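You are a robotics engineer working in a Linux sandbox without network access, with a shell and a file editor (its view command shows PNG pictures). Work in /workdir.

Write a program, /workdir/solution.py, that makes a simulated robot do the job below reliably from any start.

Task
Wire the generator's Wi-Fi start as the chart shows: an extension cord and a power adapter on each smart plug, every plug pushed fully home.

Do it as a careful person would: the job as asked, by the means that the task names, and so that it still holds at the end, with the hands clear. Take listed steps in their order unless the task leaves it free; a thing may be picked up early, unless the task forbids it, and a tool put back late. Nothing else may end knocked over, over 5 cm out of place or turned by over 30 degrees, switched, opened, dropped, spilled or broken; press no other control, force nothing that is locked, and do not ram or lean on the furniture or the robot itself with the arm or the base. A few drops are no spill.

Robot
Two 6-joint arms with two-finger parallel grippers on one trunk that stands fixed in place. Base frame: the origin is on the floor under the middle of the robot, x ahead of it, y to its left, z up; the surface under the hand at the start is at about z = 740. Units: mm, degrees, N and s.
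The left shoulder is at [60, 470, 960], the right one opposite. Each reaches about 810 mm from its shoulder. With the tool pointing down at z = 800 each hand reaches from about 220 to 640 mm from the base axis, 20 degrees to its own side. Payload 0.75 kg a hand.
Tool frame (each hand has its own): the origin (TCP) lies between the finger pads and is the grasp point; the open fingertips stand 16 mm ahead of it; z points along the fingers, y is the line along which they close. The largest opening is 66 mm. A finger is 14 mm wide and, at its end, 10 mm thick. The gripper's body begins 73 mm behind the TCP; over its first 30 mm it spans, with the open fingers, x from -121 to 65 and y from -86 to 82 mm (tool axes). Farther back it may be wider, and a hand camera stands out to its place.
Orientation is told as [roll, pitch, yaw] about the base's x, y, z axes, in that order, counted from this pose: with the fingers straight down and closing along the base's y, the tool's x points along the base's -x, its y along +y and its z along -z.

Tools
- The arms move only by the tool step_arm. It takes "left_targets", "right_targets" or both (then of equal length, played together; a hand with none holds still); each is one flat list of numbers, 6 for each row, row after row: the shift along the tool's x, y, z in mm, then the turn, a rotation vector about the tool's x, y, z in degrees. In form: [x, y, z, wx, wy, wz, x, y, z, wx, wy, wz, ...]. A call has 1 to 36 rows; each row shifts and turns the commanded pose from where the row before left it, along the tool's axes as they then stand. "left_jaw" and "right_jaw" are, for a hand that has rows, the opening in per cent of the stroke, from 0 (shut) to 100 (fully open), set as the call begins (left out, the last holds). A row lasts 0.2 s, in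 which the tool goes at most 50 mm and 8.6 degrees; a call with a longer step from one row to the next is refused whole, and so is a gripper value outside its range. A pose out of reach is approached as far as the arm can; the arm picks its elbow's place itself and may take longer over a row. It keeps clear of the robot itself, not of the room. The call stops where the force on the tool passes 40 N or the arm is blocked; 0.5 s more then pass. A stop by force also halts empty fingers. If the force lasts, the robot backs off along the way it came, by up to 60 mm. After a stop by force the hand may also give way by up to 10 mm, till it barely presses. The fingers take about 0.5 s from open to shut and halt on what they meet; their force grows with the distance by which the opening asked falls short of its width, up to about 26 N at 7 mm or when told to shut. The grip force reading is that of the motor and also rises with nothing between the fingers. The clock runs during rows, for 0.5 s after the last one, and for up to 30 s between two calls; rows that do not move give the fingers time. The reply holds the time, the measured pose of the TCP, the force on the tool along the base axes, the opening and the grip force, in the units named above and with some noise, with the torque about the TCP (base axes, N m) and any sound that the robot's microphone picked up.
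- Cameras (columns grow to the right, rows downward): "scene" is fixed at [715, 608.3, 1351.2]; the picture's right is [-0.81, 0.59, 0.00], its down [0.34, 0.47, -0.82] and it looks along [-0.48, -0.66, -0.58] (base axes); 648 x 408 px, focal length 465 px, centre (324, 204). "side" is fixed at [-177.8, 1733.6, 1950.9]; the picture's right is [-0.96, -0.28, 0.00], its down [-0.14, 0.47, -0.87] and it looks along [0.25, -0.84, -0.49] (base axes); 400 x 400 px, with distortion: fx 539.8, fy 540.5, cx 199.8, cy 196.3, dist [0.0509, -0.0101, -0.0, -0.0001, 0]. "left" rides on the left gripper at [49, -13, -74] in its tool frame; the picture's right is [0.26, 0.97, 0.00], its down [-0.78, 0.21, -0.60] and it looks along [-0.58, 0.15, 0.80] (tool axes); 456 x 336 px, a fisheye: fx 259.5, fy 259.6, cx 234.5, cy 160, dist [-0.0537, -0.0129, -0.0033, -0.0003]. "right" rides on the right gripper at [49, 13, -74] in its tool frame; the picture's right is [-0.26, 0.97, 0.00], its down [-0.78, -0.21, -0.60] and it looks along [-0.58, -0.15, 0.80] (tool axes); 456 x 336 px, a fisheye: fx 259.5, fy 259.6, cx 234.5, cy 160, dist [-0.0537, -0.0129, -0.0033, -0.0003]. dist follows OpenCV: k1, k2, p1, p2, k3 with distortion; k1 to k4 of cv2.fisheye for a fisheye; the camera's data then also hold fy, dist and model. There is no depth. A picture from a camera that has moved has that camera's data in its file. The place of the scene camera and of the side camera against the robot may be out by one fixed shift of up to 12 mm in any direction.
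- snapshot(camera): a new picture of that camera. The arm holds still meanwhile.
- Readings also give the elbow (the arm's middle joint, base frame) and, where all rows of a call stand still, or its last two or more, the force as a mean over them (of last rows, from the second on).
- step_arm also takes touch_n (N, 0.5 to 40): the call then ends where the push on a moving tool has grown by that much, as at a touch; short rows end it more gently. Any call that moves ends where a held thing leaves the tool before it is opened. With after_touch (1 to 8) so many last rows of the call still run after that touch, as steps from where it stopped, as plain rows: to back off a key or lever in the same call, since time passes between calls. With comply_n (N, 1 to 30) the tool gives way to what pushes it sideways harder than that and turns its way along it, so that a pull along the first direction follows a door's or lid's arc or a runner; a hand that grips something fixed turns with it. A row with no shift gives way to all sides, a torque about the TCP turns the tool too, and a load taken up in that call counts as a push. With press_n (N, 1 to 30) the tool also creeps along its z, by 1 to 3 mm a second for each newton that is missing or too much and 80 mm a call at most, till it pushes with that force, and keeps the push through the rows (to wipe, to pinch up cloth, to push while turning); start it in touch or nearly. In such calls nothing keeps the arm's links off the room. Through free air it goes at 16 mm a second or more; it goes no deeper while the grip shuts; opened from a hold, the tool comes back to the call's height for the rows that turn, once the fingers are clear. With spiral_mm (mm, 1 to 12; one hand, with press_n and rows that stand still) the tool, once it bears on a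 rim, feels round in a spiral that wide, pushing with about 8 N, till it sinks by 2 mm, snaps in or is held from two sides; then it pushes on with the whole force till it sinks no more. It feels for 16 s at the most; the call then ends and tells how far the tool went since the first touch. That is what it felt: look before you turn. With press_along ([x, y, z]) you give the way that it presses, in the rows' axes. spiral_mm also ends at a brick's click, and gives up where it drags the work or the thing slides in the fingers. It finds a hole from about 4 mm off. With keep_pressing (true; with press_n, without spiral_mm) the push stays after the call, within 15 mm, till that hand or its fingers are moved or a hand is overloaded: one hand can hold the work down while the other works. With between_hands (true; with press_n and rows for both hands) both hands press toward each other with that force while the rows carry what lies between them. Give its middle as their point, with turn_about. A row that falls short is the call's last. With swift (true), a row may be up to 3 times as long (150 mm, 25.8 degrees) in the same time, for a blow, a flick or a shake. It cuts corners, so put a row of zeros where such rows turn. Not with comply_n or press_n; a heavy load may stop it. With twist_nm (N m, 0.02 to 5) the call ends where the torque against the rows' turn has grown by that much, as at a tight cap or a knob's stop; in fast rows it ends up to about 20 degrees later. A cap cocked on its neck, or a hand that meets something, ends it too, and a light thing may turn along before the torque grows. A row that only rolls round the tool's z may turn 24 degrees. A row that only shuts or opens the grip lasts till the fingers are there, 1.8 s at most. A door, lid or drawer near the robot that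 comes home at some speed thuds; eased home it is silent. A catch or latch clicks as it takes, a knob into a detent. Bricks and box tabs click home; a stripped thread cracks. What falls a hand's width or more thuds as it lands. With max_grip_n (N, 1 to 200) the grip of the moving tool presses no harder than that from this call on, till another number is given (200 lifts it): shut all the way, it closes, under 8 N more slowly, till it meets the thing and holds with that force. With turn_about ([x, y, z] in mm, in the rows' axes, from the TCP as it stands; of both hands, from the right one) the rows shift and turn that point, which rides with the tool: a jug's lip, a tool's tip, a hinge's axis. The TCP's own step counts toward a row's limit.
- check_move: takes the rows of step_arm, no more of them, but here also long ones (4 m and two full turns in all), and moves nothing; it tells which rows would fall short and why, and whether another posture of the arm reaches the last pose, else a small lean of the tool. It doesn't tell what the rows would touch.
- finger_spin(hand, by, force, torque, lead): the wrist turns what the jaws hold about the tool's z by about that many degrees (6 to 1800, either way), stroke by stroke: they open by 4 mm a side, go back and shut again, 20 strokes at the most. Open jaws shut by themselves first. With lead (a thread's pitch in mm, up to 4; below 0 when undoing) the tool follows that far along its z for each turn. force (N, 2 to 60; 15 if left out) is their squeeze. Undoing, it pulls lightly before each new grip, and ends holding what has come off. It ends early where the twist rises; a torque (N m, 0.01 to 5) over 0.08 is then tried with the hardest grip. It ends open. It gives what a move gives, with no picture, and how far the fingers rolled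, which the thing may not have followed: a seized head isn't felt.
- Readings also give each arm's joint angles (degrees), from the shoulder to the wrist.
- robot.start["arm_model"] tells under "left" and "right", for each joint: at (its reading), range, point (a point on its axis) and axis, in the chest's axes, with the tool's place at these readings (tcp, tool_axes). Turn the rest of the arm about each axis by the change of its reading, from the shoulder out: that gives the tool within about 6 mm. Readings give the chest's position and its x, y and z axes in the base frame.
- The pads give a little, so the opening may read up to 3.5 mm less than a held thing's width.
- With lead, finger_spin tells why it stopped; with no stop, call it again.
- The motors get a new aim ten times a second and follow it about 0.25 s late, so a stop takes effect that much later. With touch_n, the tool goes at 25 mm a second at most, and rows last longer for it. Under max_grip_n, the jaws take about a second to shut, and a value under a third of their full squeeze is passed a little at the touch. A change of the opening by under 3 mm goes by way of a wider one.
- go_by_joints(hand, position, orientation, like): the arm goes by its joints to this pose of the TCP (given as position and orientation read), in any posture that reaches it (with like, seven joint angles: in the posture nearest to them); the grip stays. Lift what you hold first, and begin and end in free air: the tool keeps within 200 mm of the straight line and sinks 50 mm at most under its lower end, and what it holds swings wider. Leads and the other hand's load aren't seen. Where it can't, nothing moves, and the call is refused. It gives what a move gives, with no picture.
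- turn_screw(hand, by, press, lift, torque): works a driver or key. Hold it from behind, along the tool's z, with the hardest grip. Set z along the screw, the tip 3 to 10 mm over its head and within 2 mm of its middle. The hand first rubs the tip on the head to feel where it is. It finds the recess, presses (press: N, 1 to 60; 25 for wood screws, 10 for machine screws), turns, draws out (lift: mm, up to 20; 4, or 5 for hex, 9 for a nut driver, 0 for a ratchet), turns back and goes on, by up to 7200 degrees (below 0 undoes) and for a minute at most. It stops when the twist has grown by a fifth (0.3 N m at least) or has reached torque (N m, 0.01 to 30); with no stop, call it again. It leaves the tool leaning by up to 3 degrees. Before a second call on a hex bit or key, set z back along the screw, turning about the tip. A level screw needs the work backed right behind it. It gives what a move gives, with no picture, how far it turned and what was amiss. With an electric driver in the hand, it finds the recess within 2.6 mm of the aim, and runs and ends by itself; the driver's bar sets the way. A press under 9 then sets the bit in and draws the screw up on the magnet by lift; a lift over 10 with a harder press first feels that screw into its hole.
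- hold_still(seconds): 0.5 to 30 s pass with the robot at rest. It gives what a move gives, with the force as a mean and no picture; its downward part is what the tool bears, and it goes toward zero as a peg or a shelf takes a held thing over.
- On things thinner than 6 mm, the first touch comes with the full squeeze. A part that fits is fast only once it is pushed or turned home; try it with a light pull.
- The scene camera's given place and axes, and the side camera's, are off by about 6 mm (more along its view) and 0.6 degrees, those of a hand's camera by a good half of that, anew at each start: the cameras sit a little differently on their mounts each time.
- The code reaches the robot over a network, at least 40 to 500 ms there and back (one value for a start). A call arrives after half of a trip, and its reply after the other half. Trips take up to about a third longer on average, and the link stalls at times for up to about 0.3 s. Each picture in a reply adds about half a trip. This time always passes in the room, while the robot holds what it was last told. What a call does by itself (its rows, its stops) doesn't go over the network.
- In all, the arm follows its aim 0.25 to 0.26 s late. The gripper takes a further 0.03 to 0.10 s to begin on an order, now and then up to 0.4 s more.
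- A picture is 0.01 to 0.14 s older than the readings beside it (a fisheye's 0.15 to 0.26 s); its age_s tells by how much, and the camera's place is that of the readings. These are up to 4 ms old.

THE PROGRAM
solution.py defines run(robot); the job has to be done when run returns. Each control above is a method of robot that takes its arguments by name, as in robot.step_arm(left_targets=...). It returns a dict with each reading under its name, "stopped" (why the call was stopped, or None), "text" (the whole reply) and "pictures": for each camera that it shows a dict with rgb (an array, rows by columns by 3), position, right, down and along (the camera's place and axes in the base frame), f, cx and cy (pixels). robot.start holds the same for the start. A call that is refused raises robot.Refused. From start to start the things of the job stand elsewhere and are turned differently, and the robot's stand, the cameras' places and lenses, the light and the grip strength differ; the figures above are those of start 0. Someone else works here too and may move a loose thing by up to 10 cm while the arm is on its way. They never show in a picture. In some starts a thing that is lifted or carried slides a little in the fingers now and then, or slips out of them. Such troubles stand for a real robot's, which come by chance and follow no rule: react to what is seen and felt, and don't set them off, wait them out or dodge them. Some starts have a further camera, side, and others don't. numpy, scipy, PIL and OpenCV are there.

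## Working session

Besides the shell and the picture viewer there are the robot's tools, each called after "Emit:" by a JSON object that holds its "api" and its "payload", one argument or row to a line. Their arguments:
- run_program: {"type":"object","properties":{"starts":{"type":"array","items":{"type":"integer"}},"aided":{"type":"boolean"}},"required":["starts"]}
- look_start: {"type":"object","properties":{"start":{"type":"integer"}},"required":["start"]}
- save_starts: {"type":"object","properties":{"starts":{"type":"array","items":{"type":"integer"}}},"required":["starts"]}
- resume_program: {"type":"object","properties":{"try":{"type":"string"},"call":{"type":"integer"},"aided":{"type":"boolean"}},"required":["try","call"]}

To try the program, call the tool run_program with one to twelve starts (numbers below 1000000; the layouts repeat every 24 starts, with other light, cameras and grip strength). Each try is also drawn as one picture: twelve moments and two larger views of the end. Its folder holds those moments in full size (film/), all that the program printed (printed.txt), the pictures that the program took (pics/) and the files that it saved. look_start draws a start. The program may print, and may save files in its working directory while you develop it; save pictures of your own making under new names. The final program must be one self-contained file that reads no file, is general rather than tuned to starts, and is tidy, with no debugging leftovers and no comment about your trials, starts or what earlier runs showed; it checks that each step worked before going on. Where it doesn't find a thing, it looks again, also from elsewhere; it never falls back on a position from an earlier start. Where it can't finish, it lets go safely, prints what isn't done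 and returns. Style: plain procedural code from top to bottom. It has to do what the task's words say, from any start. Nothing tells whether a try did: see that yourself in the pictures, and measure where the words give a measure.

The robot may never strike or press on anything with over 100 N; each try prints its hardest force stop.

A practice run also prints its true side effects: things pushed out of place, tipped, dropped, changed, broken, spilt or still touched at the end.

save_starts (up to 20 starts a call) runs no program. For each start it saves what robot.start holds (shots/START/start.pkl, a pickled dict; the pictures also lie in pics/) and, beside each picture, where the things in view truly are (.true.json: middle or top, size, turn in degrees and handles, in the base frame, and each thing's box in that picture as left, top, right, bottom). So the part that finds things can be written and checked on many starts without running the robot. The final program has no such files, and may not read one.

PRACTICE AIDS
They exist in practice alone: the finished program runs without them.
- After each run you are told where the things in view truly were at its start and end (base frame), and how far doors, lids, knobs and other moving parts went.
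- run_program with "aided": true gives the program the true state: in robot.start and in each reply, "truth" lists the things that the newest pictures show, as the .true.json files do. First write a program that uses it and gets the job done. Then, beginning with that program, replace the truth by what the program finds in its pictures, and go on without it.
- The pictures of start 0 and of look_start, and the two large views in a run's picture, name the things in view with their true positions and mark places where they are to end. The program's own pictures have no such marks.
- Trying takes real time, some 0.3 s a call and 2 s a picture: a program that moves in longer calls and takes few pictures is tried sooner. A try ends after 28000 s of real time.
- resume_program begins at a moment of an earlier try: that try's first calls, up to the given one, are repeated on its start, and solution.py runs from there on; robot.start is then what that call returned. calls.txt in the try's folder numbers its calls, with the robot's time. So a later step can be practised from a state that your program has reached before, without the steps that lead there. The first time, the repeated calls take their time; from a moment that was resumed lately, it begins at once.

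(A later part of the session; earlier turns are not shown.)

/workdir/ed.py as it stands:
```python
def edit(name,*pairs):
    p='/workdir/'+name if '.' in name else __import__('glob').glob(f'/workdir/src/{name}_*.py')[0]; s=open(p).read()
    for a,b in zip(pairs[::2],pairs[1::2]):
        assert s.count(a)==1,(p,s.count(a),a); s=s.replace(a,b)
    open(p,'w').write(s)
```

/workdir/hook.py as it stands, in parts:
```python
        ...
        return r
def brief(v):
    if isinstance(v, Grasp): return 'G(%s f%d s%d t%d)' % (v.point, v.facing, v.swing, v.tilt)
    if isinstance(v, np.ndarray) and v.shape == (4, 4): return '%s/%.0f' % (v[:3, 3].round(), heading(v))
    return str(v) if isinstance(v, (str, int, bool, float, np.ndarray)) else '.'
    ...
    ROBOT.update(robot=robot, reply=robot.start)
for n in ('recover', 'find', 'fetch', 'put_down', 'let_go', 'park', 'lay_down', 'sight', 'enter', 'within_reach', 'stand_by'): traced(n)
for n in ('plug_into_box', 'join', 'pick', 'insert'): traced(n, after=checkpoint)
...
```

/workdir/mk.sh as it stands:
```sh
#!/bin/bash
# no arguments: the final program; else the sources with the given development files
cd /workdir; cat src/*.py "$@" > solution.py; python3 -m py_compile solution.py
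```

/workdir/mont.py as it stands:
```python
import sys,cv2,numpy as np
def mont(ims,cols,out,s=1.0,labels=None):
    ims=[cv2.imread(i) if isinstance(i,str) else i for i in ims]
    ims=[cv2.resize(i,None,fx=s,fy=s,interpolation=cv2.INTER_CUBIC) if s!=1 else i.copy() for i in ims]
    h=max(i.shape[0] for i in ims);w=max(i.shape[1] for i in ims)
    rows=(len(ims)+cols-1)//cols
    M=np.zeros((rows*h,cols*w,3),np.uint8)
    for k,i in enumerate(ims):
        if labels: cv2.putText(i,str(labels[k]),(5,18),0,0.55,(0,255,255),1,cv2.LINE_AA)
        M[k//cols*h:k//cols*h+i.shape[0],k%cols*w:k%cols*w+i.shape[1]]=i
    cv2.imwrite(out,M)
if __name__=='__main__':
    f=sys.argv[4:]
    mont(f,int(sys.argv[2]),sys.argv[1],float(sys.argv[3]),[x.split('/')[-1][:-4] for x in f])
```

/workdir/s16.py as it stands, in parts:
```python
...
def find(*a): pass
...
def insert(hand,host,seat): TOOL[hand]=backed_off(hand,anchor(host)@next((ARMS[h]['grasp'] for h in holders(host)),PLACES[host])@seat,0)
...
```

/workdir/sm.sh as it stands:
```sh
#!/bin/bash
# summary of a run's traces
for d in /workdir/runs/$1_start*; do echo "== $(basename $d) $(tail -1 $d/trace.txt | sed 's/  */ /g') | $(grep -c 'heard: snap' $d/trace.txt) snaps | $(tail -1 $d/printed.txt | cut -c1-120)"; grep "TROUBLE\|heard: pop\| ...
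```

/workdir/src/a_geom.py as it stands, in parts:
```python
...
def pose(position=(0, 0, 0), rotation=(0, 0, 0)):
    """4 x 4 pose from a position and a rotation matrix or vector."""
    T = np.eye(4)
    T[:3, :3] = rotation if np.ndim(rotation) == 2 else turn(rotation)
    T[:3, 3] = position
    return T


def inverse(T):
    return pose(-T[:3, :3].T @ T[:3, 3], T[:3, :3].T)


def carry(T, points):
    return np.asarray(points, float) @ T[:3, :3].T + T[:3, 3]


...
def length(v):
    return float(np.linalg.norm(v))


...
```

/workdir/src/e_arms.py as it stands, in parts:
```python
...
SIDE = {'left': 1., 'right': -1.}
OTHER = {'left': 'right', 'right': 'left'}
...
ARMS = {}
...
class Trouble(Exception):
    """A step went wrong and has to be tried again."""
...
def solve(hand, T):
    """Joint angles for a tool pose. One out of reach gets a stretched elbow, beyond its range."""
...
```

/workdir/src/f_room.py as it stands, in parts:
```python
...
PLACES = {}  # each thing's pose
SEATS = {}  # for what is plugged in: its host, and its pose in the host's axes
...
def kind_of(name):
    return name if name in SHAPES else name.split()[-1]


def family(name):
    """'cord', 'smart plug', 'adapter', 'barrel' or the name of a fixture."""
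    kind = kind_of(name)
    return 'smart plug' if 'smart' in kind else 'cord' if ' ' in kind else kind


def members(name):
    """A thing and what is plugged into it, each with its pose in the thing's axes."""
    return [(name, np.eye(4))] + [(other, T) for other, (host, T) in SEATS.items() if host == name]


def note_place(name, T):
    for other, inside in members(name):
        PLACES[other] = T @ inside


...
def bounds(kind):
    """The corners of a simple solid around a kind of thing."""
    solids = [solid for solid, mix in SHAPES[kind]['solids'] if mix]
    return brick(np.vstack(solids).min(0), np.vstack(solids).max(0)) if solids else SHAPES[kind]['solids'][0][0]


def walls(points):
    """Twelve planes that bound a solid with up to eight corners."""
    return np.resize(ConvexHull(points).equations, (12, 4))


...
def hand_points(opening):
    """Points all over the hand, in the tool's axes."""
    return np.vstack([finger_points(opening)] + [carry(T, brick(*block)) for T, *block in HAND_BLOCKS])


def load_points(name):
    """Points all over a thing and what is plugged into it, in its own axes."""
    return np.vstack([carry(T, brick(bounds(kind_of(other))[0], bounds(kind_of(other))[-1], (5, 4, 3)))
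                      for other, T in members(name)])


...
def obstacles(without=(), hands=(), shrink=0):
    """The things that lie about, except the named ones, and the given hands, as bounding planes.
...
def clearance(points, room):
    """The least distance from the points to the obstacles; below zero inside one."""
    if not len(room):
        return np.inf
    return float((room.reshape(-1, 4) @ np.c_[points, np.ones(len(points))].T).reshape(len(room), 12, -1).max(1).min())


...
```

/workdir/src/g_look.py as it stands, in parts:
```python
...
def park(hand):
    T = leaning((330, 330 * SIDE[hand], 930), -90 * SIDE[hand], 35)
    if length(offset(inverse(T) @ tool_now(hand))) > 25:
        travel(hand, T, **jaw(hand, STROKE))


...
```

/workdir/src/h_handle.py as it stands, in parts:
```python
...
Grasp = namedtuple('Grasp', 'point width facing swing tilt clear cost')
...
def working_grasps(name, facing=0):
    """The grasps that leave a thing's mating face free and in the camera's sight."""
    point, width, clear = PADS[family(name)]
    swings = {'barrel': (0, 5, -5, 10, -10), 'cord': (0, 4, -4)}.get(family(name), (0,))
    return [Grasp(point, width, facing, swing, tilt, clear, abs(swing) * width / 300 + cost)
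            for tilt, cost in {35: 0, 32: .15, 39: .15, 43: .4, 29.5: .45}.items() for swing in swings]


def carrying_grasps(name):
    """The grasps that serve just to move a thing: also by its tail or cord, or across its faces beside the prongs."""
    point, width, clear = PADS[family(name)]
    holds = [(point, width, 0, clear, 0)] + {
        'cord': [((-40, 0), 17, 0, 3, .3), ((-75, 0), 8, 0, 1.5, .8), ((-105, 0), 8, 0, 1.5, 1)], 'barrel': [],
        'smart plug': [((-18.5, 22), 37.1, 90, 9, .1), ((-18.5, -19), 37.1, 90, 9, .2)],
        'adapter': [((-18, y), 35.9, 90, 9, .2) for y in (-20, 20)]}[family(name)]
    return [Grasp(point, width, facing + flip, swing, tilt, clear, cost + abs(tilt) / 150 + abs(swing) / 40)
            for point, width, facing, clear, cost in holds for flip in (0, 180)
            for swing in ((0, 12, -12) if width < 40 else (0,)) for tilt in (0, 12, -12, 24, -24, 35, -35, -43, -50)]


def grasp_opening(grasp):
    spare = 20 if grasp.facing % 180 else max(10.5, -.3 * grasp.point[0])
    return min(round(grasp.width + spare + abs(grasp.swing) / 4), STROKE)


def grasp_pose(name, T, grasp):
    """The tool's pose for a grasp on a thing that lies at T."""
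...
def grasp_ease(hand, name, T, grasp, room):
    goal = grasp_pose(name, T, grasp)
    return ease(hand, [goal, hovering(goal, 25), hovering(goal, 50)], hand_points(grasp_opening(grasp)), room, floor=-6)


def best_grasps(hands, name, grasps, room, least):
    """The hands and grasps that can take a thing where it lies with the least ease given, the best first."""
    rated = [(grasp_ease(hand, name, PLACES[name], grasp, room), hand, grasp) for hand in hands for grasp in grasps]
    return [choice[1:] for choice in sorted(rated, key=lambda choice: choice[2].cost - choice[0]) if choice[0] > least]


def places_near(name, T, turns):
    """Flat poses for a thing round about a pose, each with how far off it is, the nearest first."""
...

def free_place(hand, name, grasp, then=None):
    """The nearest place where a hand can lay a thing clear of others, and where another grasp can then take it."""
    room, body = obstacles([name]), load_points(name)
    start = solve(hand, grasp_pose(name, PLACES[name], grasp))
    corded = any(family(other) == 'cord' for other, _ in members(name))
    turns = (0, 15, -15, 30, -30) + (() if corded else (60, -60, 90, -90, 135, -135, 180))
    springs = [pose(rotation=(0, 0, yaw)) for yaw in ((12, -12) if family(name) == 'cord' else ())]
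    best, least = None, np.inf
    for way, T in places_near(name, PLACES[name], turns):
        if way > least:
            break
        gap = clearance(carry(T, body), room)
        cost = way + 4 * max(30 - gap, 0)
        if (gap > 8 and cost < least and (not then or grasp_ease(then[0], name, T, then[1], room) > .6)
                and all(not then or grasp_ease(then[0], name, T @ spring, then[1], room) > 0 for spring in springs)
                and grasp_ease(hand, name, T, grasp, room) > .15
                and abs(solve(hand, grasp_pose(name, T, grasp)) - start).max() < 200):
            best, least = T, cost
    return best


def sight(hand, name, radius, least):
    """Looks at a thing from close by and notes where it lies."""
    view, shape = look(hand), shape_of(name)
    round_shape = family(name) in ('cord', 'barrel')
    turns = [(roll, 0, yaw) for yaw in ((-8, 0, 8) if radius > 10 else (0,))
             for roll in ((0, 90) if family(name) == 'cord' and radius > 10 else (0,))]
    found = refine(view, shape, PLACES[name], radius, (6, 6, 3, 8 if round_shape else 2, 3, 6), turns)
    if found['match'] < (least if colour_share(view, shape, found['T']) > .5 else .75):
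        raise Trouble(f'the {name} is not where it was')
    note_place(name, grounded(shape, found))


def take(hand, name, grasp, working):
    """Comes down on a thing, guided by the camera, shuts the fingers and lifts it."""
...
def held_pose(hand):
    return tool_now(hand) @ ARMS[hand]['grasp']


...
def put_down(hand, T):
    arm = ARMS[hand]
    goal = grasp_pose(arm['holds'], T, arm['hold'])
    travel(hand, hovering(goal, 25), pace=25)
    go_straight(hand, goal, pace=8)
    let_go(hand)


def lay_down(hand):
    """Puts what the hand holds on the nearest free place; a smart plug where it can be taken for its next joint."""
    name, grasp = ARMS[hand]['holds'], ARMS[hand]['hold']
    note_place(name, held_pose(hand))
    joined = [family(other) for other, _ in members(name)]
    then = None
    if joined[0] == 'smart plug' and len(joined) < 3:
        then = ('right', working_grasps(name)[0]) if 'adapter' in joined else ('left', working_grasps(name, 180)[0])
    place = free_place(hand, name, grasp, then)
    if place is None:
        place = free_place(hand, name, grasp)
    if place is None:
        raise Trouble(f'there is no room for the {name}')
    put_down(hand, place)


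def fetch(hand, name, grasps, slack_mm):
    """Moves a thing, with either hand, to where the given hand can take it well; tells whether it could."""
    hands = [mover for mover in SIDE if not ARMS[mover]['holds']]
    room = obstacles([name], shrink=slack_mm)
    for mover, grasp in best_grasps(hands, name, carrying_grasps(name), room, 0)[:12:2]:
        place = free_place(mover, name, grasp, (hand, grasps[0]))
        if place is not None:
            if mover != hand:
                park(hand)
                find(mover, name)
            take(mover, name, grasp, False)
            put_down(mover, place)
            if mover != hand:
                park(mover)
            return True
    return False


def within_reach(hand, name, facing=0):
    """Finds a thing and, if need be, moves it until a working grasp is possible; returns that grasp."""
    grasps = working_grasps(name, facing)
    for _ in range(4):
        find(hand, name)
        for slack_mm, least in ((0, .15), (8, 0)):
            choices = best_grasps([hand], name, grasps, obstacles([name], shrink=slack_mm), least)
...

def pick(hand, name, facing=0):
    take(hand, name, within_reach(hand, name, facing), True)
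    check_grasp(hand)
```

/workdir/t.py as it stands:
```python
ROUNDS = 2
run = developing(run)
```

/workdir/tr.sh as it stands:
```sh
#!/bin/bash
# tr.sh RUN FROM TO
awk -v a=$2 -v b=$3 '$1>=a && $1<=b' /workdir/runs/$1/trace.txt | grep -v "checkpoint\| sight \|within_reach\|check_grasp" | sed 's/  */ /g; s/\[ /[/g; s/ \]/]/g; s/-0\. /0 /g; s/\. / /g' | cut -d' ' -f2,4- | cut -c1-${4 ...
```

```bash
cd /workdir && python3 - <<'E'
from ed import edit
s=open('src/h_handle.py').read()
a,b=s.index('def free_place('),s.index('def sight(')
s=s[:a]+'''def graspable(hand, name, grasps):
    """A test of places: could the hand take the thing there, even if its cord springs it round a little?"""
    room = obstacles([name])
    springs = [(0, .6)] + [(yaw, 0) for yaw in (12, -12) if family(name) == 'cord']
    return lambda T: any(all(grasp_ease(hand, name, T @ pose(rotation=(0, 0, yaw)), grasp, room) > least
                             for yaw, least in springs) for grasp in grasps)


def free_place(hand, name, grasp, suits):
    """The nearest place that passes a test, where a hand can lay a thing clear of others."""
    room, body = obstacles([name]), load_points(name)
    start = solve(hand, grasp_pose(name, PLACES[name], grasp))
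    corded = any(family(other) == 'cord' for other, _ in members(name))
    turns = (0, 15, -15, 30, -30) + (() if corded else (60, -60, 90, -90, 135, -135, 180))
    best, least = None, np.inf
    for way, T in places_near(name, PLACES[name], turns):
        if way > least:
            break
        gap = clearance(carry(T, body), room)
        cost = way + 4 * max(30 - gap, 0)
        if (gap > 8 and cost < least and suits(T) and grasp_ease(hand, name, T, grasp, room) > .15
                and abs(solve(hand, grasp_pose(name, T, grasp)) - start).max() < 200):
            best, least = T, cost
    return best


'''+s[b:]
a,b=s.index('def lay_down('),s.index('def pick(')
s=s[:a]+'''def lay_down(hand):
    """Puts what the hand holds on the nearest free place; a smart plug where it can be taken for its next joint."""
    name, grasp = ARMS[hand]['holds'], ARMS[hand]['hold']
    note_place(name, held_pose(hand))
    joined = [family(other) for other, _ in members(name)]
    tests = [lambda T: True]
    if joined[0] == 'smart plug' and len(joined) < 3:
        taker, facing = ('right', 0) if 'adapter' in joined else ('left', 180)
        tests.insert(0, graspable(taker, name, working_grasps(name, facing)[:1]))
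    for suits in tests:
        place = free_place(hand, name, grasp, suits)
        if place is not None:
            return put_down(hand, place)
    raise Trouble(f'there is no room for the {name}')


def fetch(movers, name, suits, slack_mm, seen_by=None):
    """Moves a thing, with one of the given hands, to a place that passes a test; tells whether it could."""
    for mover, grasp in best_grasps(movers, name, carrying_grasps(name), obstacles([name], shrink=slack_mm), 0)[:12:2]:
        place = free_place(mover, name, grasp, suits)
        if place is not None:
            park(OTHER[mover])
            if mover != seen_by:
                find(mover, name)
            take(mover, name, grasp, False)
            put_down(mover, place)
            if mover != seen_by:
                park(mover)
            return True
    return False


def hand_over(hand, name):
    """If this hand cannot even lift a thing, has the other lay it where it can."""
    grasps = carrying_grasps(name)
    plain = [grasp for grasp in grasps if grasp.tilt in (0, 35) and grasp.cost < .25]
    return (not best_grasps([hand], name, grasps, obstacles([name], shrink=8), 0)
            and fetch([OTHER[hand]], name, graspable(hand, name, plain), 8))


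def make_way(name):
    """Moves aside a loose neighbour that keeps the hands from a thing; tells whether it could."""
    others = [other for other in PLACES if ' ' in other and other != name and other not in SEATS]
    for other in sorted(others, key=lambda other: length(PLACES[other][:3, 3] - PLACES[name][:3, 3]))[:3]:
        solid = np.array([walls(carry(T, bounds(kind_of(member)))) for member, T in members(other)])
        for _, grasp in best_grasps(SIDE, name, carrying_grasps(name), obstacles([name, other], shrink=1), 0)[:1]:
            needed = carry(grasp_pose(name, PLACES[name], grasp), hand_points(grasp_opening(grasp)))

            def aside(T):
                return clearance(carry(inverse(T), needed), solid) > 15

            if not aside(PLACES[other]) and fetch(SIDE, other, aside, 8):
                return True
    return False


def within_reach(hand, name, facing=0):
    """Finds a thing and, if need be, moves it until a working grasp is possible; returns that grasp."""
    grasps = working_grasps(name, facing)
    busy = [other for other in SIDE if ARMS[other]['holds']]
    for _ in range(6):
        find(hand, name)
        for slack_mm, least in ((0, .15), (8, 0)):
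            choices = best_grasps([hand], name, grasps, obstacles([name], busy, slack_mm), least)
            if choices:
                return choices[0][1]
            if not busy and fetch(SIDE, name, graspable(hand, name, grasps[:1]), slack_mm, hand):
                break
        else:
            if busy or not (hand_over(hand, name) or make_way(name)):
                break
    raise Trouble(f'the {name} is out of reach')


'''+s[b:]
open('src/h_handle.py','w').write(s)
edit('h','''    return [Grasp(point, width, facing + flip, swing, tilt, clear, cost + abs(tilt) / 150 + abs(swing) / 40)
            for point, width, facing, clear, cost in holds for flip in (0, 180)
''','''    return [Grasp(point, width, facing + flip, swing, tilt, clear, cost + abs(tilt) / 150 + abs(swing) / 40)
            for point, width, facing, clear, cost in holds if not facing or len(members(name)) == 1 for flip in (0, 180)
''')
E
(python3 s16.py '[7,15,21,0,2]' 0 > /tmp/p0.txt 2>&1 &) ; python3 s16.py '[14,16,23]' 1 > /tmp/p1.txt 2>&1; sleep 60; cat /tmp/p0.txt /tmp/p1.txt
```

```text
7 88s fetch r STOP barrel; (STOP barrel by 113); fetch r START adapter; (greenS by 62); fetch r redS; (redS by 65); fetch r or socket; (or socket by 75); fetch r or plug; (or plug by 206); fetch l or plug; (or plug by 107)
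15 20s fetch r STOP barrel; (STOP barrel by 116); fetch r STOP adapter; fetch l or plug; (or plug by 119); fetch l or socket; (or socket by 161); meet or socket [ -90. -155.   60.]; (redS by 140); fetch l green plug; (green plug by 60)
21 21s fetch r redS; (redS by 139); fetch l or socket; fetch l redS; (redS by 72); fetch r or plug; (or plug by 75); fetch l green plug; (green plug by 80)
0 9s fetch r STOP barrel; (STOP barrel by 128); fetch r START adapter; fetch l green socket; (green socket by 181); meet green socket [ 48. -63.  40.]; (greenS by 203); fetch r redS; (redS by 100); fetch r STOP adapter; fetch l or socket; (or socket by 145); meet or socket [-42. -90.  60.]; (redS by 144)
2 11s fetch r redS; (redS by 106); fetch l or socket; (redS by 82); fetch l or plug; (or plug by 139)
14 19s (greenS by 189); fetch l redS; (redS by 235); (redS by 163)
16 42s fetch r START barrel; fetch r STOP barrel; (STOP barrel by 82); fetch l green socket; (greenS by 164); fetch r redS; (redS by 233)
23 40s fetch r STOP barrel; (STOP barrel by 84); (greenS by 50); fetch l green socket; (green socket by 134); fetch r redS; (redS by 213); fetch l or socket; (redS by 147); fetch l or plug; (or plug by 95); fetch l green plug
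```

```bash
cd /workdir && sed -i "s/^for n in ('recover', 'find', 'fetch',/for n in ('recover', 'find', 'fetch', 'make_way', 'hand_over',/" hook.py && sed -i "s/^def brief(v):/def brief(v):\n    if isinstance(v, (dict, list)): return ''/" hook.py && ./mk.sh hook.py t.py && python3 -m pyflakes solution.py 2>/dev/null | head
```

```text
(no output)
```

Emit:
{"api": "run_program", "payload": {
  "starts": [39,45,38,40,41,55,34,59]
}}

```text
start 39: the program ran to its end; ended at 1487 s after 662 calls; force stops 0; side effects: none; picture: runs/031_start39/film.png
truly, at the start (base frame, mm): short orange extension cord middle [506.0, 305.0, 748.0]; short orange cord socket middle [528.0, 158.0, 750.0], turned 0.0 degrees; short orange cord plug middle [557.0, 162.0, 750.0], turned 29.0 degrees; short green extension cord middle [433.0, 281.0, 747.0]; short green cord socket middle [351.0, 150.0, 750.0], turned 160.0 degrees; short green cord plug middle [412.0, 122.0, 751.0], turned 160.0 degrees; adapter lead middle [501.0, -343.0, 743.0]; power adapter middle [473.0, -190.0, 755.0], turned 24.0 degrees; barrel plug middle [530.0, -162.0, 746.0], turned 24.0 degrees; adapter lead middle [394.0, -333.0, 743.0]; power adapter middle [331.0, -169.0, 755.0], turned 10.0 degrees; barrel plug middle [394.0, -155.0, 746.0], turned 10.0 degrees; green taped smart plug middle [419.0, 0.0, 755.0], turned -147.0 degrees; red taped smart plug middle [512.0, 4.0, 755.0], turned -172.0 degrees; wiring chart middle [717.0, -52.0, 873.0], turned -76.0 degrees
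truly, at the end (base frame, mm): short orange extension cord middle [531.0, 245.0, 793.0]; short orange cord socket middle [465.0, 103.0, 765.0], turned -32.0 degrees; short orange cord plug middle [597.0, 280.0, 797.0], turned -90.0 degrees; short green extension cord middle [558.0, 318.0, 816.0]; short green cord socket middle [444.0, 197.0, 755.0], turned 140.0 degrees; short green cord plug middle [598.0, 220.0, 798.0], turned 90.0 degrees; adapter lead middle [478.0, -219.0, 763.0]; power adapter middle [423.0, 36.0, 757.0], turned -32.0 degrees; barrel plug middle [600.0, -239.0, 792.0], turned 75.0 degrees; adapter lead middle [438.0, -144.0, 758.0]; power adapter middle [393.0, 136.0, 755.0], turned -40.0 degrees; barrel plug middle [600.0, -301.0, 791.0], turned 74.0 degrees; green taped smart plug middle [416.0, 172.0, 755.0], turned 140.0 degrees; red taped smart plug middle [441.0, 74.0, 761.0], turned 148.0 degrees
Trouble: something is in the way at the orange socket.
Trouble: something is in the way at the orange socket.
Trouble: the orange socket is out of reach.
Trouble: something is in the way at the orange plug.
Trouble: something is in the way at the orange plug.
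Trouble: something is in the way at the orange plug.
Trouble: the orange plug is not where it was.
Everything is plugged in.

start 45: the program ran to its end; ended at 1165 s after 518 calls; force stops 0; side effects: none; picture: runs/031_start45/film.png
truly, at the start (base frame, mm): short orange extension cord middle [601.0, 199.0, 793.0]; short orange cord socket middle [507.0, 100.0, 750.0], turned 149.0 degrees; short orange cord plug middle [553.0, 59.0, 750.0], turned 144.0 degrees; short green extension cord middle [343.0, 278.0, 745.0]; short green cord socket middle [322.0, 127.0, 750.0], turned -177.0 degrees; short green cord plug middle [382.0, 122.0, 750.0], turned -177.0 degrees; adapter lead middle [417.0, -308.0, 743.0]; power adapter middle [461.0, -138.0, 755.0], turned -26.0 degrees; barrel plug middle [520.0, -164.0, 746.0], turned -26.0 degrees; adapter lead middle [373.0, -441.0, 743.0]; power adapter middle [320.0, -274.0, 755.0], turned 5.0 degrees; barrel plug middle [382.0, -268.0, 746.0], turned -6.0 degrees; green taped smart plug middle [454.0, 3.0, 755.0], turned -168.0 degrees; red taped smart plug middle [576.0, -36.0, 755.0], turned 156.0 degrees
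truly, at the end (base frame, mm): short orange extension cord middle [485.0, 263.0, 862.0]; short orange cord socket middle [458.0, 147.0, 755.0], turned 163.0 degrees; short orange cord plug middle [597.0, 231.0, 797.0], turned 90.0 degrees; short green extension cord middle [326.0, 240.0, 745.0]; short green cord socket middle [307.0, 83.0, 755.0], turned -179.0 degrees; short green cord plug middle [389.0, 93.0, 750.0], turned -170.0 degrees; adapter lead middle [503.0, -216.0, 766.0]; power adapter middle [435.0, 71.0, 755.0], turned -17.0 degrees; barrel plug middle [600.0, -289.0, 792.0], turned 75.0 degrees; adapter lead middle [435.0, -260.0, 757.0]; power adapter middle [309.0, 4.0, 755.0], turned 1.0 degrees; barrel plug middle [600.0, -351.0, 792.0], turned 132.0 degrees; red taped smart plug middle [442.0, 113.0, 755.0], turned 163.0 degrees; green taped smart plug middle [303.0, 46.0, 755.0], turned -179.0 degrees
Trouble: the green plug is not where it was.
Trouble: the green plug is not where it was.
Trouble: the green plug is not where it was.
Trouble: the green plug is not where it was.
Trouble: the green plug is not where it was.
Trouble: the green plug is not where it was.
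Not plugged in: green plug.

start 38: the program ran to its end; ended at 2401 s after 1073 calls; force stops 1, the hardest at 40 N; side effects: none; picture: runs/031_start38/film.png
truly, at the start (base frame, mm): short orange extension cord middle [474.0, 167.0, 745.0]; short orange cord socket middle [379.0, 47.0, 750.0], turned 153.0 degrees; short orange cord plug middle [429.0, 13.0, 750.0], turned 153.0 degrees; short green extension cord middle [393.0, 331.0, 745.0]; short green cord socket middle [339.0, 188.0, 750.0], turned 171.0 degrees; short green cord plug middle [397.0, 171.0, 750.0], turned 170.0 degrees; adapter lead middle [464.0, -297.0, 743.0]; power adapter middle [475.0, -122.0, 755.0], turned -14.0 degrees; barrel plug middle [538.0, -136.0, 746.0], turned -14.0 degrees; adapter lead middle [295.0, -436.0, 741.0]; power adapter middle [350.0, -269.0, 755.0], turned -29.0 degrees; barrel plug middle [407.0, -298.0, 746.0], turned -29.0 degrees; green taped smart plug middle [512.0, 59.0, 755.0], turned 178.0 degrees; red taped smart plug middle [608.0, 18.0, 755.0], turned -177.0 degrees
truly, at the end (base frame, mm): short orange extension cord middle [494.0, 367.0, 818.0]; short orange cord socket middle [337.0, 255.0, 755.0], turned 129.0 degrees; short orange cord plug middle [597.0, 282.0, 798.0], turned 91.0 degrees; short green extension cord middle [243.0, 372.0, 489.0]; short green cord socket middle [265.0, 363.0, 214.0], turned 158.0 degrees; short green cord plug middle [252.0, 365.0, 774.0], turned -29.0 degrees; adapter lead middle [411.0, -47.0, 758.0]; power adapter middle [275.0, 206.0, 755.0], turned -51.0 degrees; barrel plug middle [599.0, -238.0, 792.0], turned 74.0 degrees; adapter lead middle [485.0, -270.0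, 760.0]; power adapter middle [518.0, -38.0, 755.0], turned 0.0 degrees; barrel plug middle [600.0, -301.0, 791.0], turned 75.0 degrees; red taped smart plug middle [305.0, 236.0, 756.0], turned 129.0 degrees
Trouble: the START adapter does not enter the green smart plug.
Trouble: the hand does not settle over the START adapter.
Trouble: the hand does not settle over the START adapter.
Trouble: the STOP adapter is not seen at the red smart plug.
Trouble: something is in the way at the green plug.
Trouble: stopped in row 3 (left hand): the force on the tool passed its limit at 40 N (the readings are from after the stop); the commanded pose is now the measured one.
Trouble: the green plug is nowhere to be seen.
Trouble: the green smart plug is nowhere to be seen.
Trouble: the green smart plug is nowhere to be seen.
Trouble: the green smart plug is nowhere to be seen.
Trouble: the green plug is nowhere to be seen.
Trouble: the green plug is nowhere to be seen.
Trouble: the green plug is nowhere to be seen.
Not plugged in: START adapter, green plug.

start 40: the program ran to its end; ended at 1733 s after 722 calls; force stops 0; side effects: none; picture: runs/031_start40/film.png
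truly, at the start (base frame, mm): short orange extension cord middle [389.0, 165.0, 745.0]; short orange cord socket middle [310.0, 37.0, 750.0], turned 163.0 degrees; short orange cord plug middle [362.0, 5.0, 750.0], turned 160.0 degrees; short green extension cord middle [342.0, 300.0, 746.0]; short green cord socket middle [314.0, 146.0, 750.0], turned -177.0 degrees; short green cord plug middle [413.0, 151.0, 757.0], turned -166.0 degrees; adapter lead middle [491.0, -386.0, 743.0]; power adapter middle [448.0, -231.0, 755.0], turned 23.0 degrees; barrel plug middle [506.0, -204.0, 746.0], turned 23.0 degrees; adapter lead middle [379.0, -254.0, 743.0]; power adapter middle [335.0, -85.0, 755.0], turned 4.0 degrees; barrel plug middle [399.0, -78.0, 746.0], turned 4.0 degrees; green taped smart plug middle [460.0, -50.0, 755.0], turned -159.0 degrees; red taped smart plug middle [586.0, 1.0, 755.0], turned -156.0 degrees
truly, at the end (base frame, mm): short orange extension cord middle [600.0, 368.0, 842.0]; short orange cord socket middle [670.0, 287.0, 770.0], turned -94.0 degrees; short orange cord plug middle [599.0, 281.0, 797.0], turned 90.0 degrees; short green extension cord middle [543.0, 333.0, 824.0]; short green cord socket middle [409.0, 238.0, 756.0], turned 133.0 degrees; short green cord plug middle [597.0, 219.0, 797.0], turned 90.0 degrees; adapter lead middle [606.0, -71.0, 760.0]; power adapter middle [684.0, 209.0, 768.0], turned 103.0 degrees; barrel plug middle [600.0, -239.0, 792.0], turned 76.0 degrees; adapter lead middle [454.0, -88.0, 762.0]; power adapter middle [351.0, 184.0, 755.0], turned -47.0 degrees; barrel plug middle [600.0, -301.0, 791.0], turned 76.0 degrees; green taped smart plug middle [378.0, 217.0, 756.0], turned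 133.0 degrees; red taped smart plug middle [677.0, 251.0, 774.0], turned -36.0 degrees
Trouble: something is in the way at the orange socket.
Everything is plugged in.

start 41: the program ran to its end; ended at 1503 s after 654 calls; force stops 0; side effects: none; picture: runs/031_start41/film.png
truly, at the start (base frame, mm): short orange extension cord middle [471.0, 255.0, 745.0]; short orange cord socket middle [416.0, 113.0, 750.0], turned 170.0 degrees; short orange cord plug middle [474.0, 95.0, 750.0], turned 170.0 degrees; short green extension cord middle [304.0, 194.0, 745.0]; short green cord socket middle [303.0, 41.0, 750.0], turned -169.0 degrees; short green cord plug middle [363.0, 45.0, 750.0], turned -169.0 degrees; adapter lead middle [499.0, -271.0, 743.0]; power adapter middle [460.0, -122.0, 755.0], turned 28.0 degrees; barrel plug middle [515.0, -89.0, 746.0], turned 28.0 degrees; adapter lead middle [387.0, -400.0, 743.0]; power adapter middle [330.0, -234.0, 755.0], turned 8.0 degrees; barrel plug middle [393.0, -222.0, 746.0], turned 8.0 degrees; green taped smart plug middle [440.0, 11.0, 755.0], turned -175.0 degrees; red taped smart plug middle [573.0, -1.0, 755.0], turned 160.0 degrees
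truly, at the end (base frame, mm): short orange extension cord middle [518.0, 317.0, 803.0]; short orange cord socket middle [489.0, 132.0, 755.0], turned 176.0 degrees; short orange cord plug middle [598.0, 281.0, 798.0], turned 90.0 degrees; short green extension cord middle [511.0, 289.0, 821.0]; short green cord socket middle [415.0, 136.0, 756.0], turned 155.0 degrees; short green cord plug middle [597.0, 219.0, 797.0], turned 90.0 degrees; adapter lead middle [500.0, -210.0, 763.0]; power adapter middle [484.0, 53.0, 755.0], turned -4.0 degrees; barrel plug middle [600.0, -239.0, 791.0], turned 87.0 degrees; adapter lead middle [437.0, -208.0, 757.0]; power adapter middle [382.0, 65.0, 755.0], turned -25.0 degrees; barrel plug middle [600.0, -301.0, 792.0], turned 74.0 degrees; green taped smart plug middle [395.0, 105.0, 756.0], turned 155.0 degrees; red taped smart plug middle [481.0, 96.0, 755.0], turned 176.0 degrees
Trouble: the STOP barrel is out of reach.
Trouble: the STOP barrel is out of reach.
Everything is plugged in.

start 55: the program ran to its end; ended at 1078 s after 456 calls; force stops 0; side effects: none; picture: runs/031_start55/film.png
truly, at the start (base frame, mm): short orange extension cord middle [497.0, 77.0, 749.0]; short orange cord socket middle [520.0, -22.0, 750.0], turned 158.0 degrees; short orange cord plug middle [573.0, -51.0, 750.0], turned 159.0 degrees; short green extension cord middle [372.0, 163.0, 745.0]; short green cord socket middle [272.0, 47.0, 750.0], turned 150.0 degrees; short green cord plug middle [320.0, 11.0, 750.0], turned 150.0 degrees; adapter lead middle [447.0, -414.0, 743.0]; power adapter middle [449.0, -244.0, 755.0], turned -3.0 degrees; barrel plug middle [513.0, -245.0, 746.0], turned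 -3.0 degrees; adapter lead middle [242.0, -466.0, 741.0]; power adapter middle [292.0, -298.0, 755.0], turned -27.0 degrees; barrel plug middle [350.0, -325.0, 746.0], turned -27.0 degrees; green taped smart plug middle [346.0, -77.0, 755.0], turned -171.0 degrees; red taped smart plug middle [468.0, -105.0, 755.0], turned 149.0 degrees
truly, at the end (base frame, mm): short orange extension cord middle [462.0, 193.0, 784.0]; short orange cord socket middle [479.0, 46.0, 755.0], turned 160.0 degrees; short orange cord plug middle [548.0, 182.0, 797.0], turned 91.0 degrees; short green extension cord middle [451.0, 24.0, 785.0]; short green cord socket middle [360.0, -178.0, 755.0], turned 161.0 degrees; short green cord plug middle [548.0, 119.0, 796.0], turned 90.0 degrees; adapter lead middle [438.0, -291.0, 760.0]; power adapter middle [452.0, -29.0, 755.0], turned -20.0 degrees; barrel plug middle [550.0, -339.0, 792.0], turned 59.0 degrees; adapter lead middle [416.0, -456.0, 757.0]; power adapter middle [334.0, -252.0, 755.0], turned -19.0 degrees; barrel plug middle [550.0, -401.0, 791.0], turned 133.0 degrees; green taped smart plug middle [343.0, -211.0, 756.0], turned 161.0 degrees; red taped smart plug middle [462.0, 13.0, 755.0], turned 160.0 degrees
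Everything is plugged in.

start 34: the program ran to its end; ended at 1710 s after 730 calls; force stops 0; side effects: none; picture: runs/031_start34/film.png
truly, at the start (base frame, mm): short orange extension cord middle [434.0, 332.0, 746.0]; short orange cord socket middle [456.0, 178.0, 750.0], turned -161.0 degrees; short orange cord plug middle [517.0, 196.0, 750.0], turned -161.0 degrees; short green extension cord middle [399.0, 365.0, 768.0]; short green cord socket middle [316.0, 238.0, 754.0], turned 63.0 degrees; short green cord plug middle [374.0, 211.0, 756.0], turned 80.0 degrees; adapter lead middle [502.0, -319.0, 743.0]; power adapter middle [488.0, -165.0, 755.0], turned 19.0 degrees; barrel plug middle [548.0, -141.0, 746.0], turned 19.0 degrees; adapter lead middle [396.0, -408.0, 743.0]; power adapter middle [338.0, -242.0, 755.0], turned 9.0 degrees; barrel plug middle [401.0, -230.0, 746.0], turned 9.0 degrees; green taped smart plug middle [437.0, -22.0, 755.0], turned 176.0 degrees; red taped smart plug middle [541.0, -1.0, 755.0], turned -174.0 degrees
truly, at the end (base frame, mm): short orange extension cord middle [587.0, 174.0, 796.0]; short orange cord socket middle [602.0, 164.0, 800.0], turned 123.0 degrees; short orange cord plug middle [598.0, 281.0, 796.0], turned 90.0 degrees; short green extension cord middle [551.0, 123.0, 775.0]; short green cord socket middle [430.0, 26.0, 755.0], turned 141.0 degrees; short green cord plug middle [500.0, -66.0, 729.0], turned -11.0 degrees; adapter lead middle [537.0, -160.0, 762.0]; power adapter middle [545.0, 119.0, 768.0], turned -57.0 degrees; barrel plug middle [600.0, -239.0, 792.0], turned 75.0 degrees; adapter lead middle [472.0, -123.0, 763.0]; power adapter middle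 [379.0, -35.0, 755.0], turned -40.0 degrees; barrel plug middle [600.0, -301.0, 792.0], turned 73.0 degrees; red taped smart plug middle [573.0, 147.0, 784.0], turned 123.0 degrees; green taped smart plug middle [402.0, 0.0, 755.0], turned 140.0 degrees
Trouble: the green plug is nowhere to be seen.
Trouble: the green plug is nowhere to be seen.
Trouble: the green plug is nowhere to be seen.
Trouble: the green plug is nowhere to be seen.
Trouble: the green plug is nowhere to be seen.
Trouble: the green plug is nowhere to be seen.
Not plugged in: green plug.

start 59: the program ran to its end; ended at 2121 s after 936 calls; force stops 0; side effects: none; picture: runs/031_start59/film.png
truly, at the start (base frame, mm): short orange extension cord middle [422.0, 247.0, 747.0]; short orange cord socket middle [479.0, 106.0, 751.0], turned -147.0 degrees; short orange cord plug middle [530.0, 129.0, 750.0], turned -147.0 degrees; short green extension cord middle [391.0, 127.0, 745.0]; short green cord socket middle [302.0, 5.0, 750.0], turned 158.0 degrees; short green cord plug middle [354.0, -32.0, 750.0], turned 155.0 degrees; adapter lead middle [510.0, -468.0, 743.0]; power adapter middle [462.0, -300.0, 755.0], turned 5.0 degrees; barrel plug middle [526.0, -291.0, 746.0], turned 5.0 degrees; adapter lead middle [400.0, -328.0, 743.0]; power adapter middle [392.0, -195.0, 755.0], turned 37.0 degrees; barrel plug middle [441.0, -154.0, 746.0], turned 37.0 degrees; green taped smart plug middle [456.0, -81.0, 755.0], turned 178.0 degrees; red taped smart plug middle [540.0, -66.0, 755.0], turned -175.0 degrees
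truly, at the end (base frame, mm): short orange extension cord middle [571.0, 330.0, 868.0]; short orange cord socket middle [500.0, 284.0, 754.0], turned -170.0 degrees; short orange cord plug middle [598.0, 231.0, 798.0], turned 90.0 degrees; short green extension cord middle [507.0, 67.0, 747.0]; short green cord socket middle [369.0, 7.0, 755.0], turned 121.0 degrees; short green cord plug middle [447.0, 155.0, 754.0], turned -15.0 degrees; adapter lead middle [536.0, -400.0, 769.0]; power adapter middle [389.0, -310.0, 758.0], turned -1.0 degrees; barrel plug middle [600.0, -289.0, 792.0], turned 74.0 degrees; adapter lead middle [412.0, -271.0, 758.0]; power adapter middle [301.0, -34.0, 755.0], turned -58.0 degrees; barrel plug middle [600.0, -351.0, 791.0], turned 134.0 degrees; red taped smart plug middle [385.0, -268.0, 757.0], turned 179.0 degrees; green taped smart plug middle [335.0, -8.0, 755.0], turned 121.0 degrees
Trouble: stopped in row 9 (right hand): the arm was blocked; the commanded pose is now the measured one.
Trouble: something is in the way at the orange socket.
Trouble: something is in the way at the orange socket.
Trouble: the green plug does not enter the outlet.
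Trouble: the hand does not settle over the green plug.
Trouble: the hand does not settle over the green plug.
Trouble: the hand does not settle over the orange socket.
Trouble: the hand does not settle over the orange socket.
Trouble: the hand does not settle over the orange socket.
Trouble: the hand does not settle over the green plug.
Trouble: the hand does not settle over the green plug.
Trouble: the hand does not settle over the green plug.
Not plugged in: orange socket, green plug.
```

```bash
cd /workdir && cp -r src old/src_031 && ./sm.sh 031 20 | cut -c1-110; ./tr.sh 031_start45 484 500 150
```

```text
== 031_start34  730 1710 end: real 2779 s, cpu 501 s, mem 247 | 7 snaps | Not plugged in: green plug.
523 the green plug is nowhere to be seen
564 the green plug is nowhere to be seen
605 the green plug is nowhere to be seen
646 the green plug is nowhere to be seen
687 the green plug is nowhere to be seen
728 the green plug is nowhere to be seen
== 031_start38 1073 2401 end: real 3112 s, cpu 755 s, mem 248 | 6 snaps | Not plugged in: START adapter, green
272 the START adapter does not enter the green smart plug
308 the hand does not settle over the START adapter
335 the hand does not settle over the START adapter
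501 the STOP adapter is not seen at the red smart plug
733 something is in the way at the green plug
777 TEXT ['heard: thud']
781 stopped in row 3 (left hand): the force on the tool passed its limit at 40 N
825 the green plug is nowhere to be seen
866 the green smart plug is nowhere to be seen
907 the green smart plug is nowhere to be seen
948 the green smart plug is nowhere to be seen
989 the green plug is nowhere to be seen
2287 green plug is nowhere to be seen
2398 green plug is nowhere to be seen
== 031_start39  662 1487 end: real 2064 s, cpu 341 s, mem 246 | 8 snaps | Everything is plugged in.
347 something is in the way at the orange socket
359 something is in the way at the orange socket
382 the orange socket is out of reach
413 something is in the way at the orange plug
425 something is in the way at the orange plug
437 something is in the way at the orange plug
587 the orange plug is not where it was
== 031_start40  722 1733 end: real 2356 s, cpu 367 s, mem 248 | 8 snaps | Everything is plugged in.
488 something is in the way at the orange socket
== 031_start41  654 1503 end: real 1885 s, cpu 308 s, mem 247 | 8 snaps | Everything is plugged in.
132 the STOP barrel is out of reach
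214 the STOP barrel is out of reach
== 031_start45  518 1165 end: real 1695 s, cpu 309 s, mem 250 | 7 snaps | Not plugged in: green plug.
464 the green plug is not where it was
474 the green plug is not where it was
484 the green plug is not where it was
492 the green plug is not where it was
502 the green plug is not where it was
513 the green plug is not where it was
== 031_start55  456 1078 end: real 1537 s, cpu 250 s, mem 247 | 8 snaps | Everything is plugged in.
== 031_start59  936 2121 end: real 2608 s, cpu 432 s, mem 251 | 6 snaps | Not plugged in: orange socket, green
354 stopped in row 9 (right hand): the arm was blocked; the commanded pose is no
361 TEXT ['heard: thud']
397 something is in the way at the orange socket
450 something is in the way at the orange socket
659 the green plug does not enter the outlet
687 the hand does not settle over the green plug
711 the hand does not settle over the green plug
755 the hand does not settle over the orange socket
805 the hand does not settle over the orange socket
853 the hand does not settle over the orange socket
883 the hand does not settle over the green plug
907 the hand does not settle over the green plug
931 the hand does not settle over the green plug
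484 fit m0.00 sh0.00 d [0 0 0 0 0 0.]
484 TROUBLE the green plug is not where it was
484 recover
485 park right
485 let_go left
487 park left
488 plug_into_box green plug outlet START
488 park right
488 pick left green plug
488 find left green plug
488 glance left green plug [391.6 88.2 750.5] 0 200
490 fetch green plug  0 left
490 park right
490 take left green plug G((-105, 0) f0 s0 t0) False
492 fit m0.00 sh0.00 d [0 0 0 0 0 0.]
492 TROUBLE the green plug is not where it was
492 recover
493 park right
493 let_go left
495 park left
496 plug_into_box green plug outlet START
496 park right
496 pick left green plug
496 find left green plug
496 glance left green plug [388.1 86.5 750.5] 0 200
498 fetch green plug  0 left
498 park right
498 take left green plug G((-105, 0) f0 s0 t0) False
500 fit m0.73 sh0.14 d [-0.4 -0.2 0.2 90.1 0.2 -0.]
```

```bash
cd /workdir && ./tr.sh 031_start34 40 484 130 | grep "join\|plug_into\|take\|put_down\|meet \|glance\|heard" | cut -c1-90 | head -70
```

```text
42 TEXT ['heard: snap']
45 plug_into_box STOP barrel relay STOP
45 glance right STOP barrel [547.3 -141.6 746.4] 0 200
47 take right STOP barrel G((-12, 0) f0 s0 t12) False
57 put_down right [422 -189 746.]/109
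61 glance right STOP barrel [429.4 -198.8 752.3] 0 200
63 take right STOP barrel G((-12, 0) f0 s0 t35) True
87 TEXT ['heard: snap']
90 join green smart plug 180 START adapter [-37 0 0.]/0
91 glance left green smart plug [439.5 -29 755.5] 0 200
94 glance right START adapter [336.4 -243.8 755.] 0 200
96 take right START adapter G((-18, 0) f0 s0 t35) True
105 glance left green smart plug [439.1 -29.2 755.5] 0 200
107 take left green smart plug G((-18.5, 5.1) f180 s0 t32) True
115 meet [402 -61 793.]/-90 [407 -146 795.]/90
137 TEXT ['heard: snap']
141 put_down left [407 -48 756.]/89
145 join green socket 0 green smart plug [0 0 0.]/180
145 glance left green socket [308.3 231.7 750.5] 0 200
148 glance right green smart plug [405.2 -66.4 756.8] 0 200
150 take right green smart plug G((-18.5, 5.1) f0 s0 t35) True
159 glance left green socket [308.9 225.7 750.5] 0 200
161 take left green socket G((-14, 0) f0 s0 t32) True
171 meet [353 203 816.]/-66 [340 123 810.]/116
201 TEXT ['heard: snap']
204 glance left green plug [371.3 197.4 748.5]
209 put_down right [318 79 756.]/61
213 join red smart plug 180 STOP adapter [-37 0 0.]/0
215 glance left red smart plug [544.8 -7 755.5] 0 200
215 glance left red smart plug [544.8 -7 755.5] -50 270
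218 glance right red smart plug [547.4 -6.8 755.5] 0 200
218 glance right red smart plug [547.4 -6.8 755.5] -50 270
220 take right red smart plug G((-18.5, 22) f90 s12 t-43) False
229 put_down right [522 11 756.]/111
234 glance left red smart plug [527.5 -6.6 755.8] 0 200
234 glance left red smart plug [527.5 -6.6 755.8] -50 270
237 glance right STOP adapter [487.7 -166.1 755.] 0 200
239 take right STOP adapter G((-18, 0) f0 s0 t0) False
248 put_down right [491 -149 755.]/79
252 glance right STOP adapter [487.8 -166.7 754.4] 0 200
254 take right STOP adapter G((-18, 0) f0 s0 t35) True
265 glance left red smart plug [532 -3.2 755.5] 0 200
265 glance left red smart plug [532 -3.2 755.5] -50 270
267 take left red smart plug G((-18.5, 5.1) f180 s0 t35) True
277 meet [482 -35 796.]/-77 [504 -114 797.]/102
308 TEXT ['heard: snap']
312 put_down left [481 -17 756.]/87
316 join orange socket 0 red smart plug [0 0 0.]/180
316 glance left orange socket [478.7 163 750.5] 0 200
318 take left orange socket G((-14, 0) f180 s0 t0) False
327 put_down left [527 114 750.]/-19
331 glance left orange socket [515 116.2 750.9] 0 200
334 glance right red smart plug [478.8 -36.3 756.8] 0 200
336 take right red smart plug G((-18.5, 5.1) f0 s0 t35) True
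348 glance left orange socket [512.7 117.1 750.5] 0 200
350 take left orange socket G((-14, 0) f0 s0 t29) True
359 meet [461 53 799.]/-78 [473 -30 794.]/104
413 TEXT ['heard: snap']
416 glance left orange plug [542.7 179.9 750.]
419 put_down right [489 9 756.]/86
423 plug_into_box orange plug outlet STOP
424 glance left orange plug [562.6 165.4 750.5] 0 200
426 take left orange plug G((-40, 0) f0 s0 t24) False
437 put_down left [494 206 750.]/4
441 glance left orange plug [482.1 204.9 753.5] 0 200
444 take left orange plug G((-14, 0) f0 s0 t32) True
456 TEXT ['heard: rip']
480 TEXT ['heard: snap']
483 plug_into_box green plug outlet START
483 glance left green plug [404.8 56.8 750.5] 0 200
```

View /workdir/runs/031_start34/film.png

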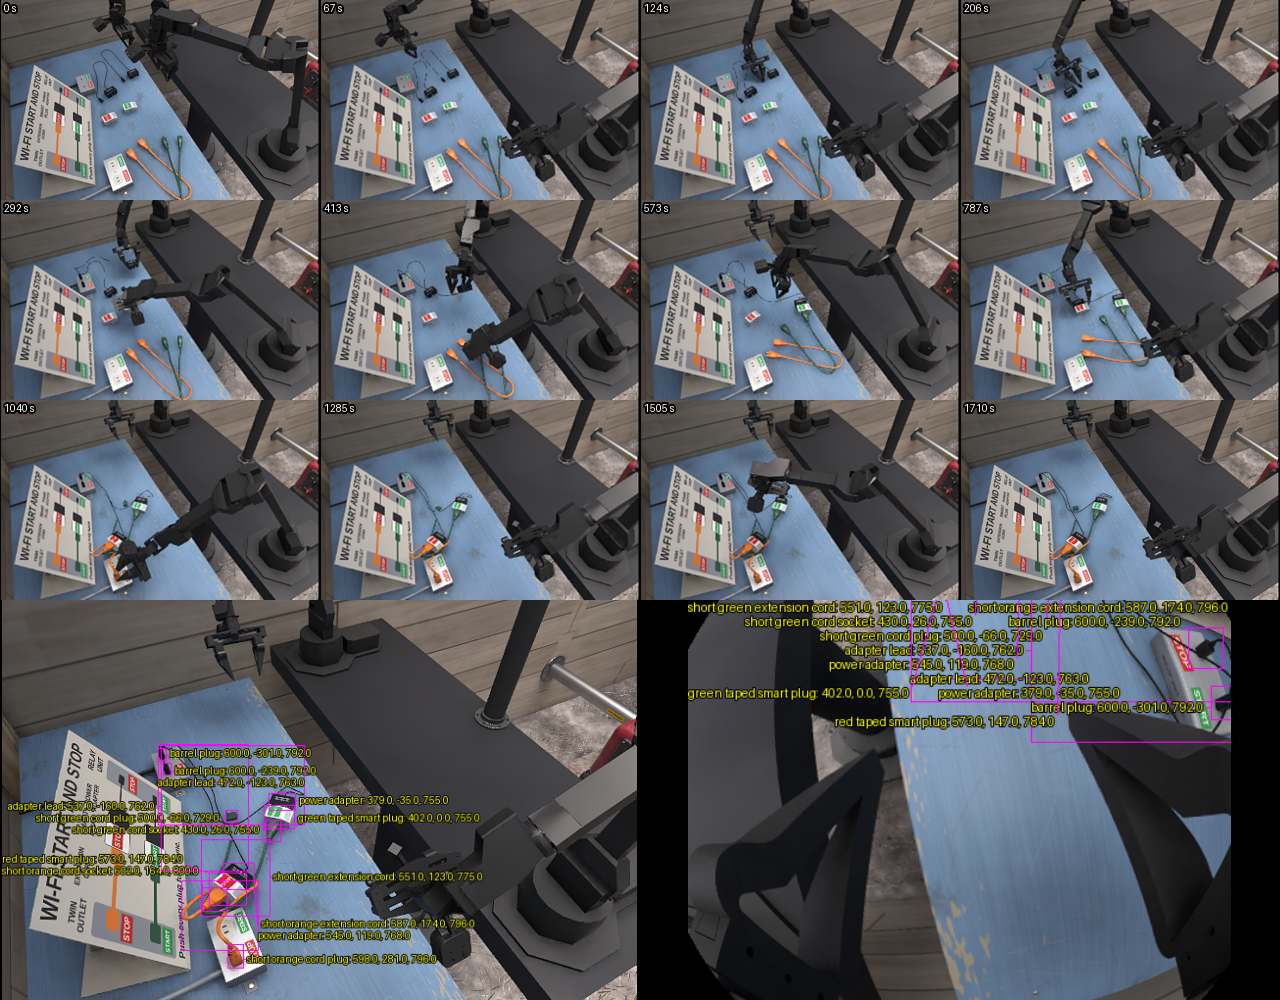

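```bash
cd /workdir && ./tr.sh 031_start34 441 483 130 | grep -v "pair\|run_up\|fit m\| l p" | head -24; python3 - <<'E'
import cv2,glob,numpy as np
F=sorted(glob.glob('runs/031_start34/film/*'))
ims=[cv2.resize(cv2.imread(F[k])[80:400,100:480],None,fx=1.6,fy=1.6,interpolation=cv2.INTER_CUBIC) for k in (0,7,9)]
cv2.imwrite('v/b1.png',np.hstack(ims))
E
python3 show.py 031_start34 '[426,441,443,444,455,457,459,485,487,489]' 1 '(0,0,456,336)' nodots;  python3 -c "
import cv2,numpy as np
a,b=cv2.imread('v/b1.png'),cv2.imread('v/a.png'); w=max(a.shape[1],b.shape[1]); p=lambda x:np.pad(x,((0,0),(0,w-x.shape[1]),(0,0)))
cv2.imwrite('v/a.png',np.vstack([p(a),p(b)]))"
```

```text
441 find left orange plug
441 glance left orange plug [482.1 204.9 753.5] 0 200
444 take left orange plug G((-14, 0) f0 s0 t32) True
452 before shutting: miss (base) [0.2 -0.4 0.7] F [-3 2.6 3.9]
454 opening 25.6
455 pads [-15.3 0.1 1.8] lean 32
456 TEXT ['heard: rip']
456 insert left outlet [0 31 0.]/180
457 pads [-15.2 0 1.5] lean 32
459 tips [-2.5 2.7 7.9] ang [0.9 -0.9 0.3]
459 enter left outlet [0 31 0.]/180 [601 251 781.]/0
461 tips [-0.5 3.6 3.8] ang [0.8 -0.8 0.1]
463 tips [-1 -0.3 1.1] ang [-0.1 0 -0.2]
465 tips [2.8 0.4 -0.] ang [-0.1 0.3 0.1]
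465 push left outlet [0 31 0.]/180 [601 251 781.]/0 30
475 tips [11.5 0.3 0.1] ang [-0.1 0.3 0.7]
475 push left outlet [0 31 0.]/180 [601 251 781.]/0 42
480 TEXT ['heard: snap']
481 let_go left
483 plug_into_box green plug outlet START
483 park right
483 pick left green plug
483 find left green plug
483 glance left green plug [404.8 56.8 750.5] 0 200
```

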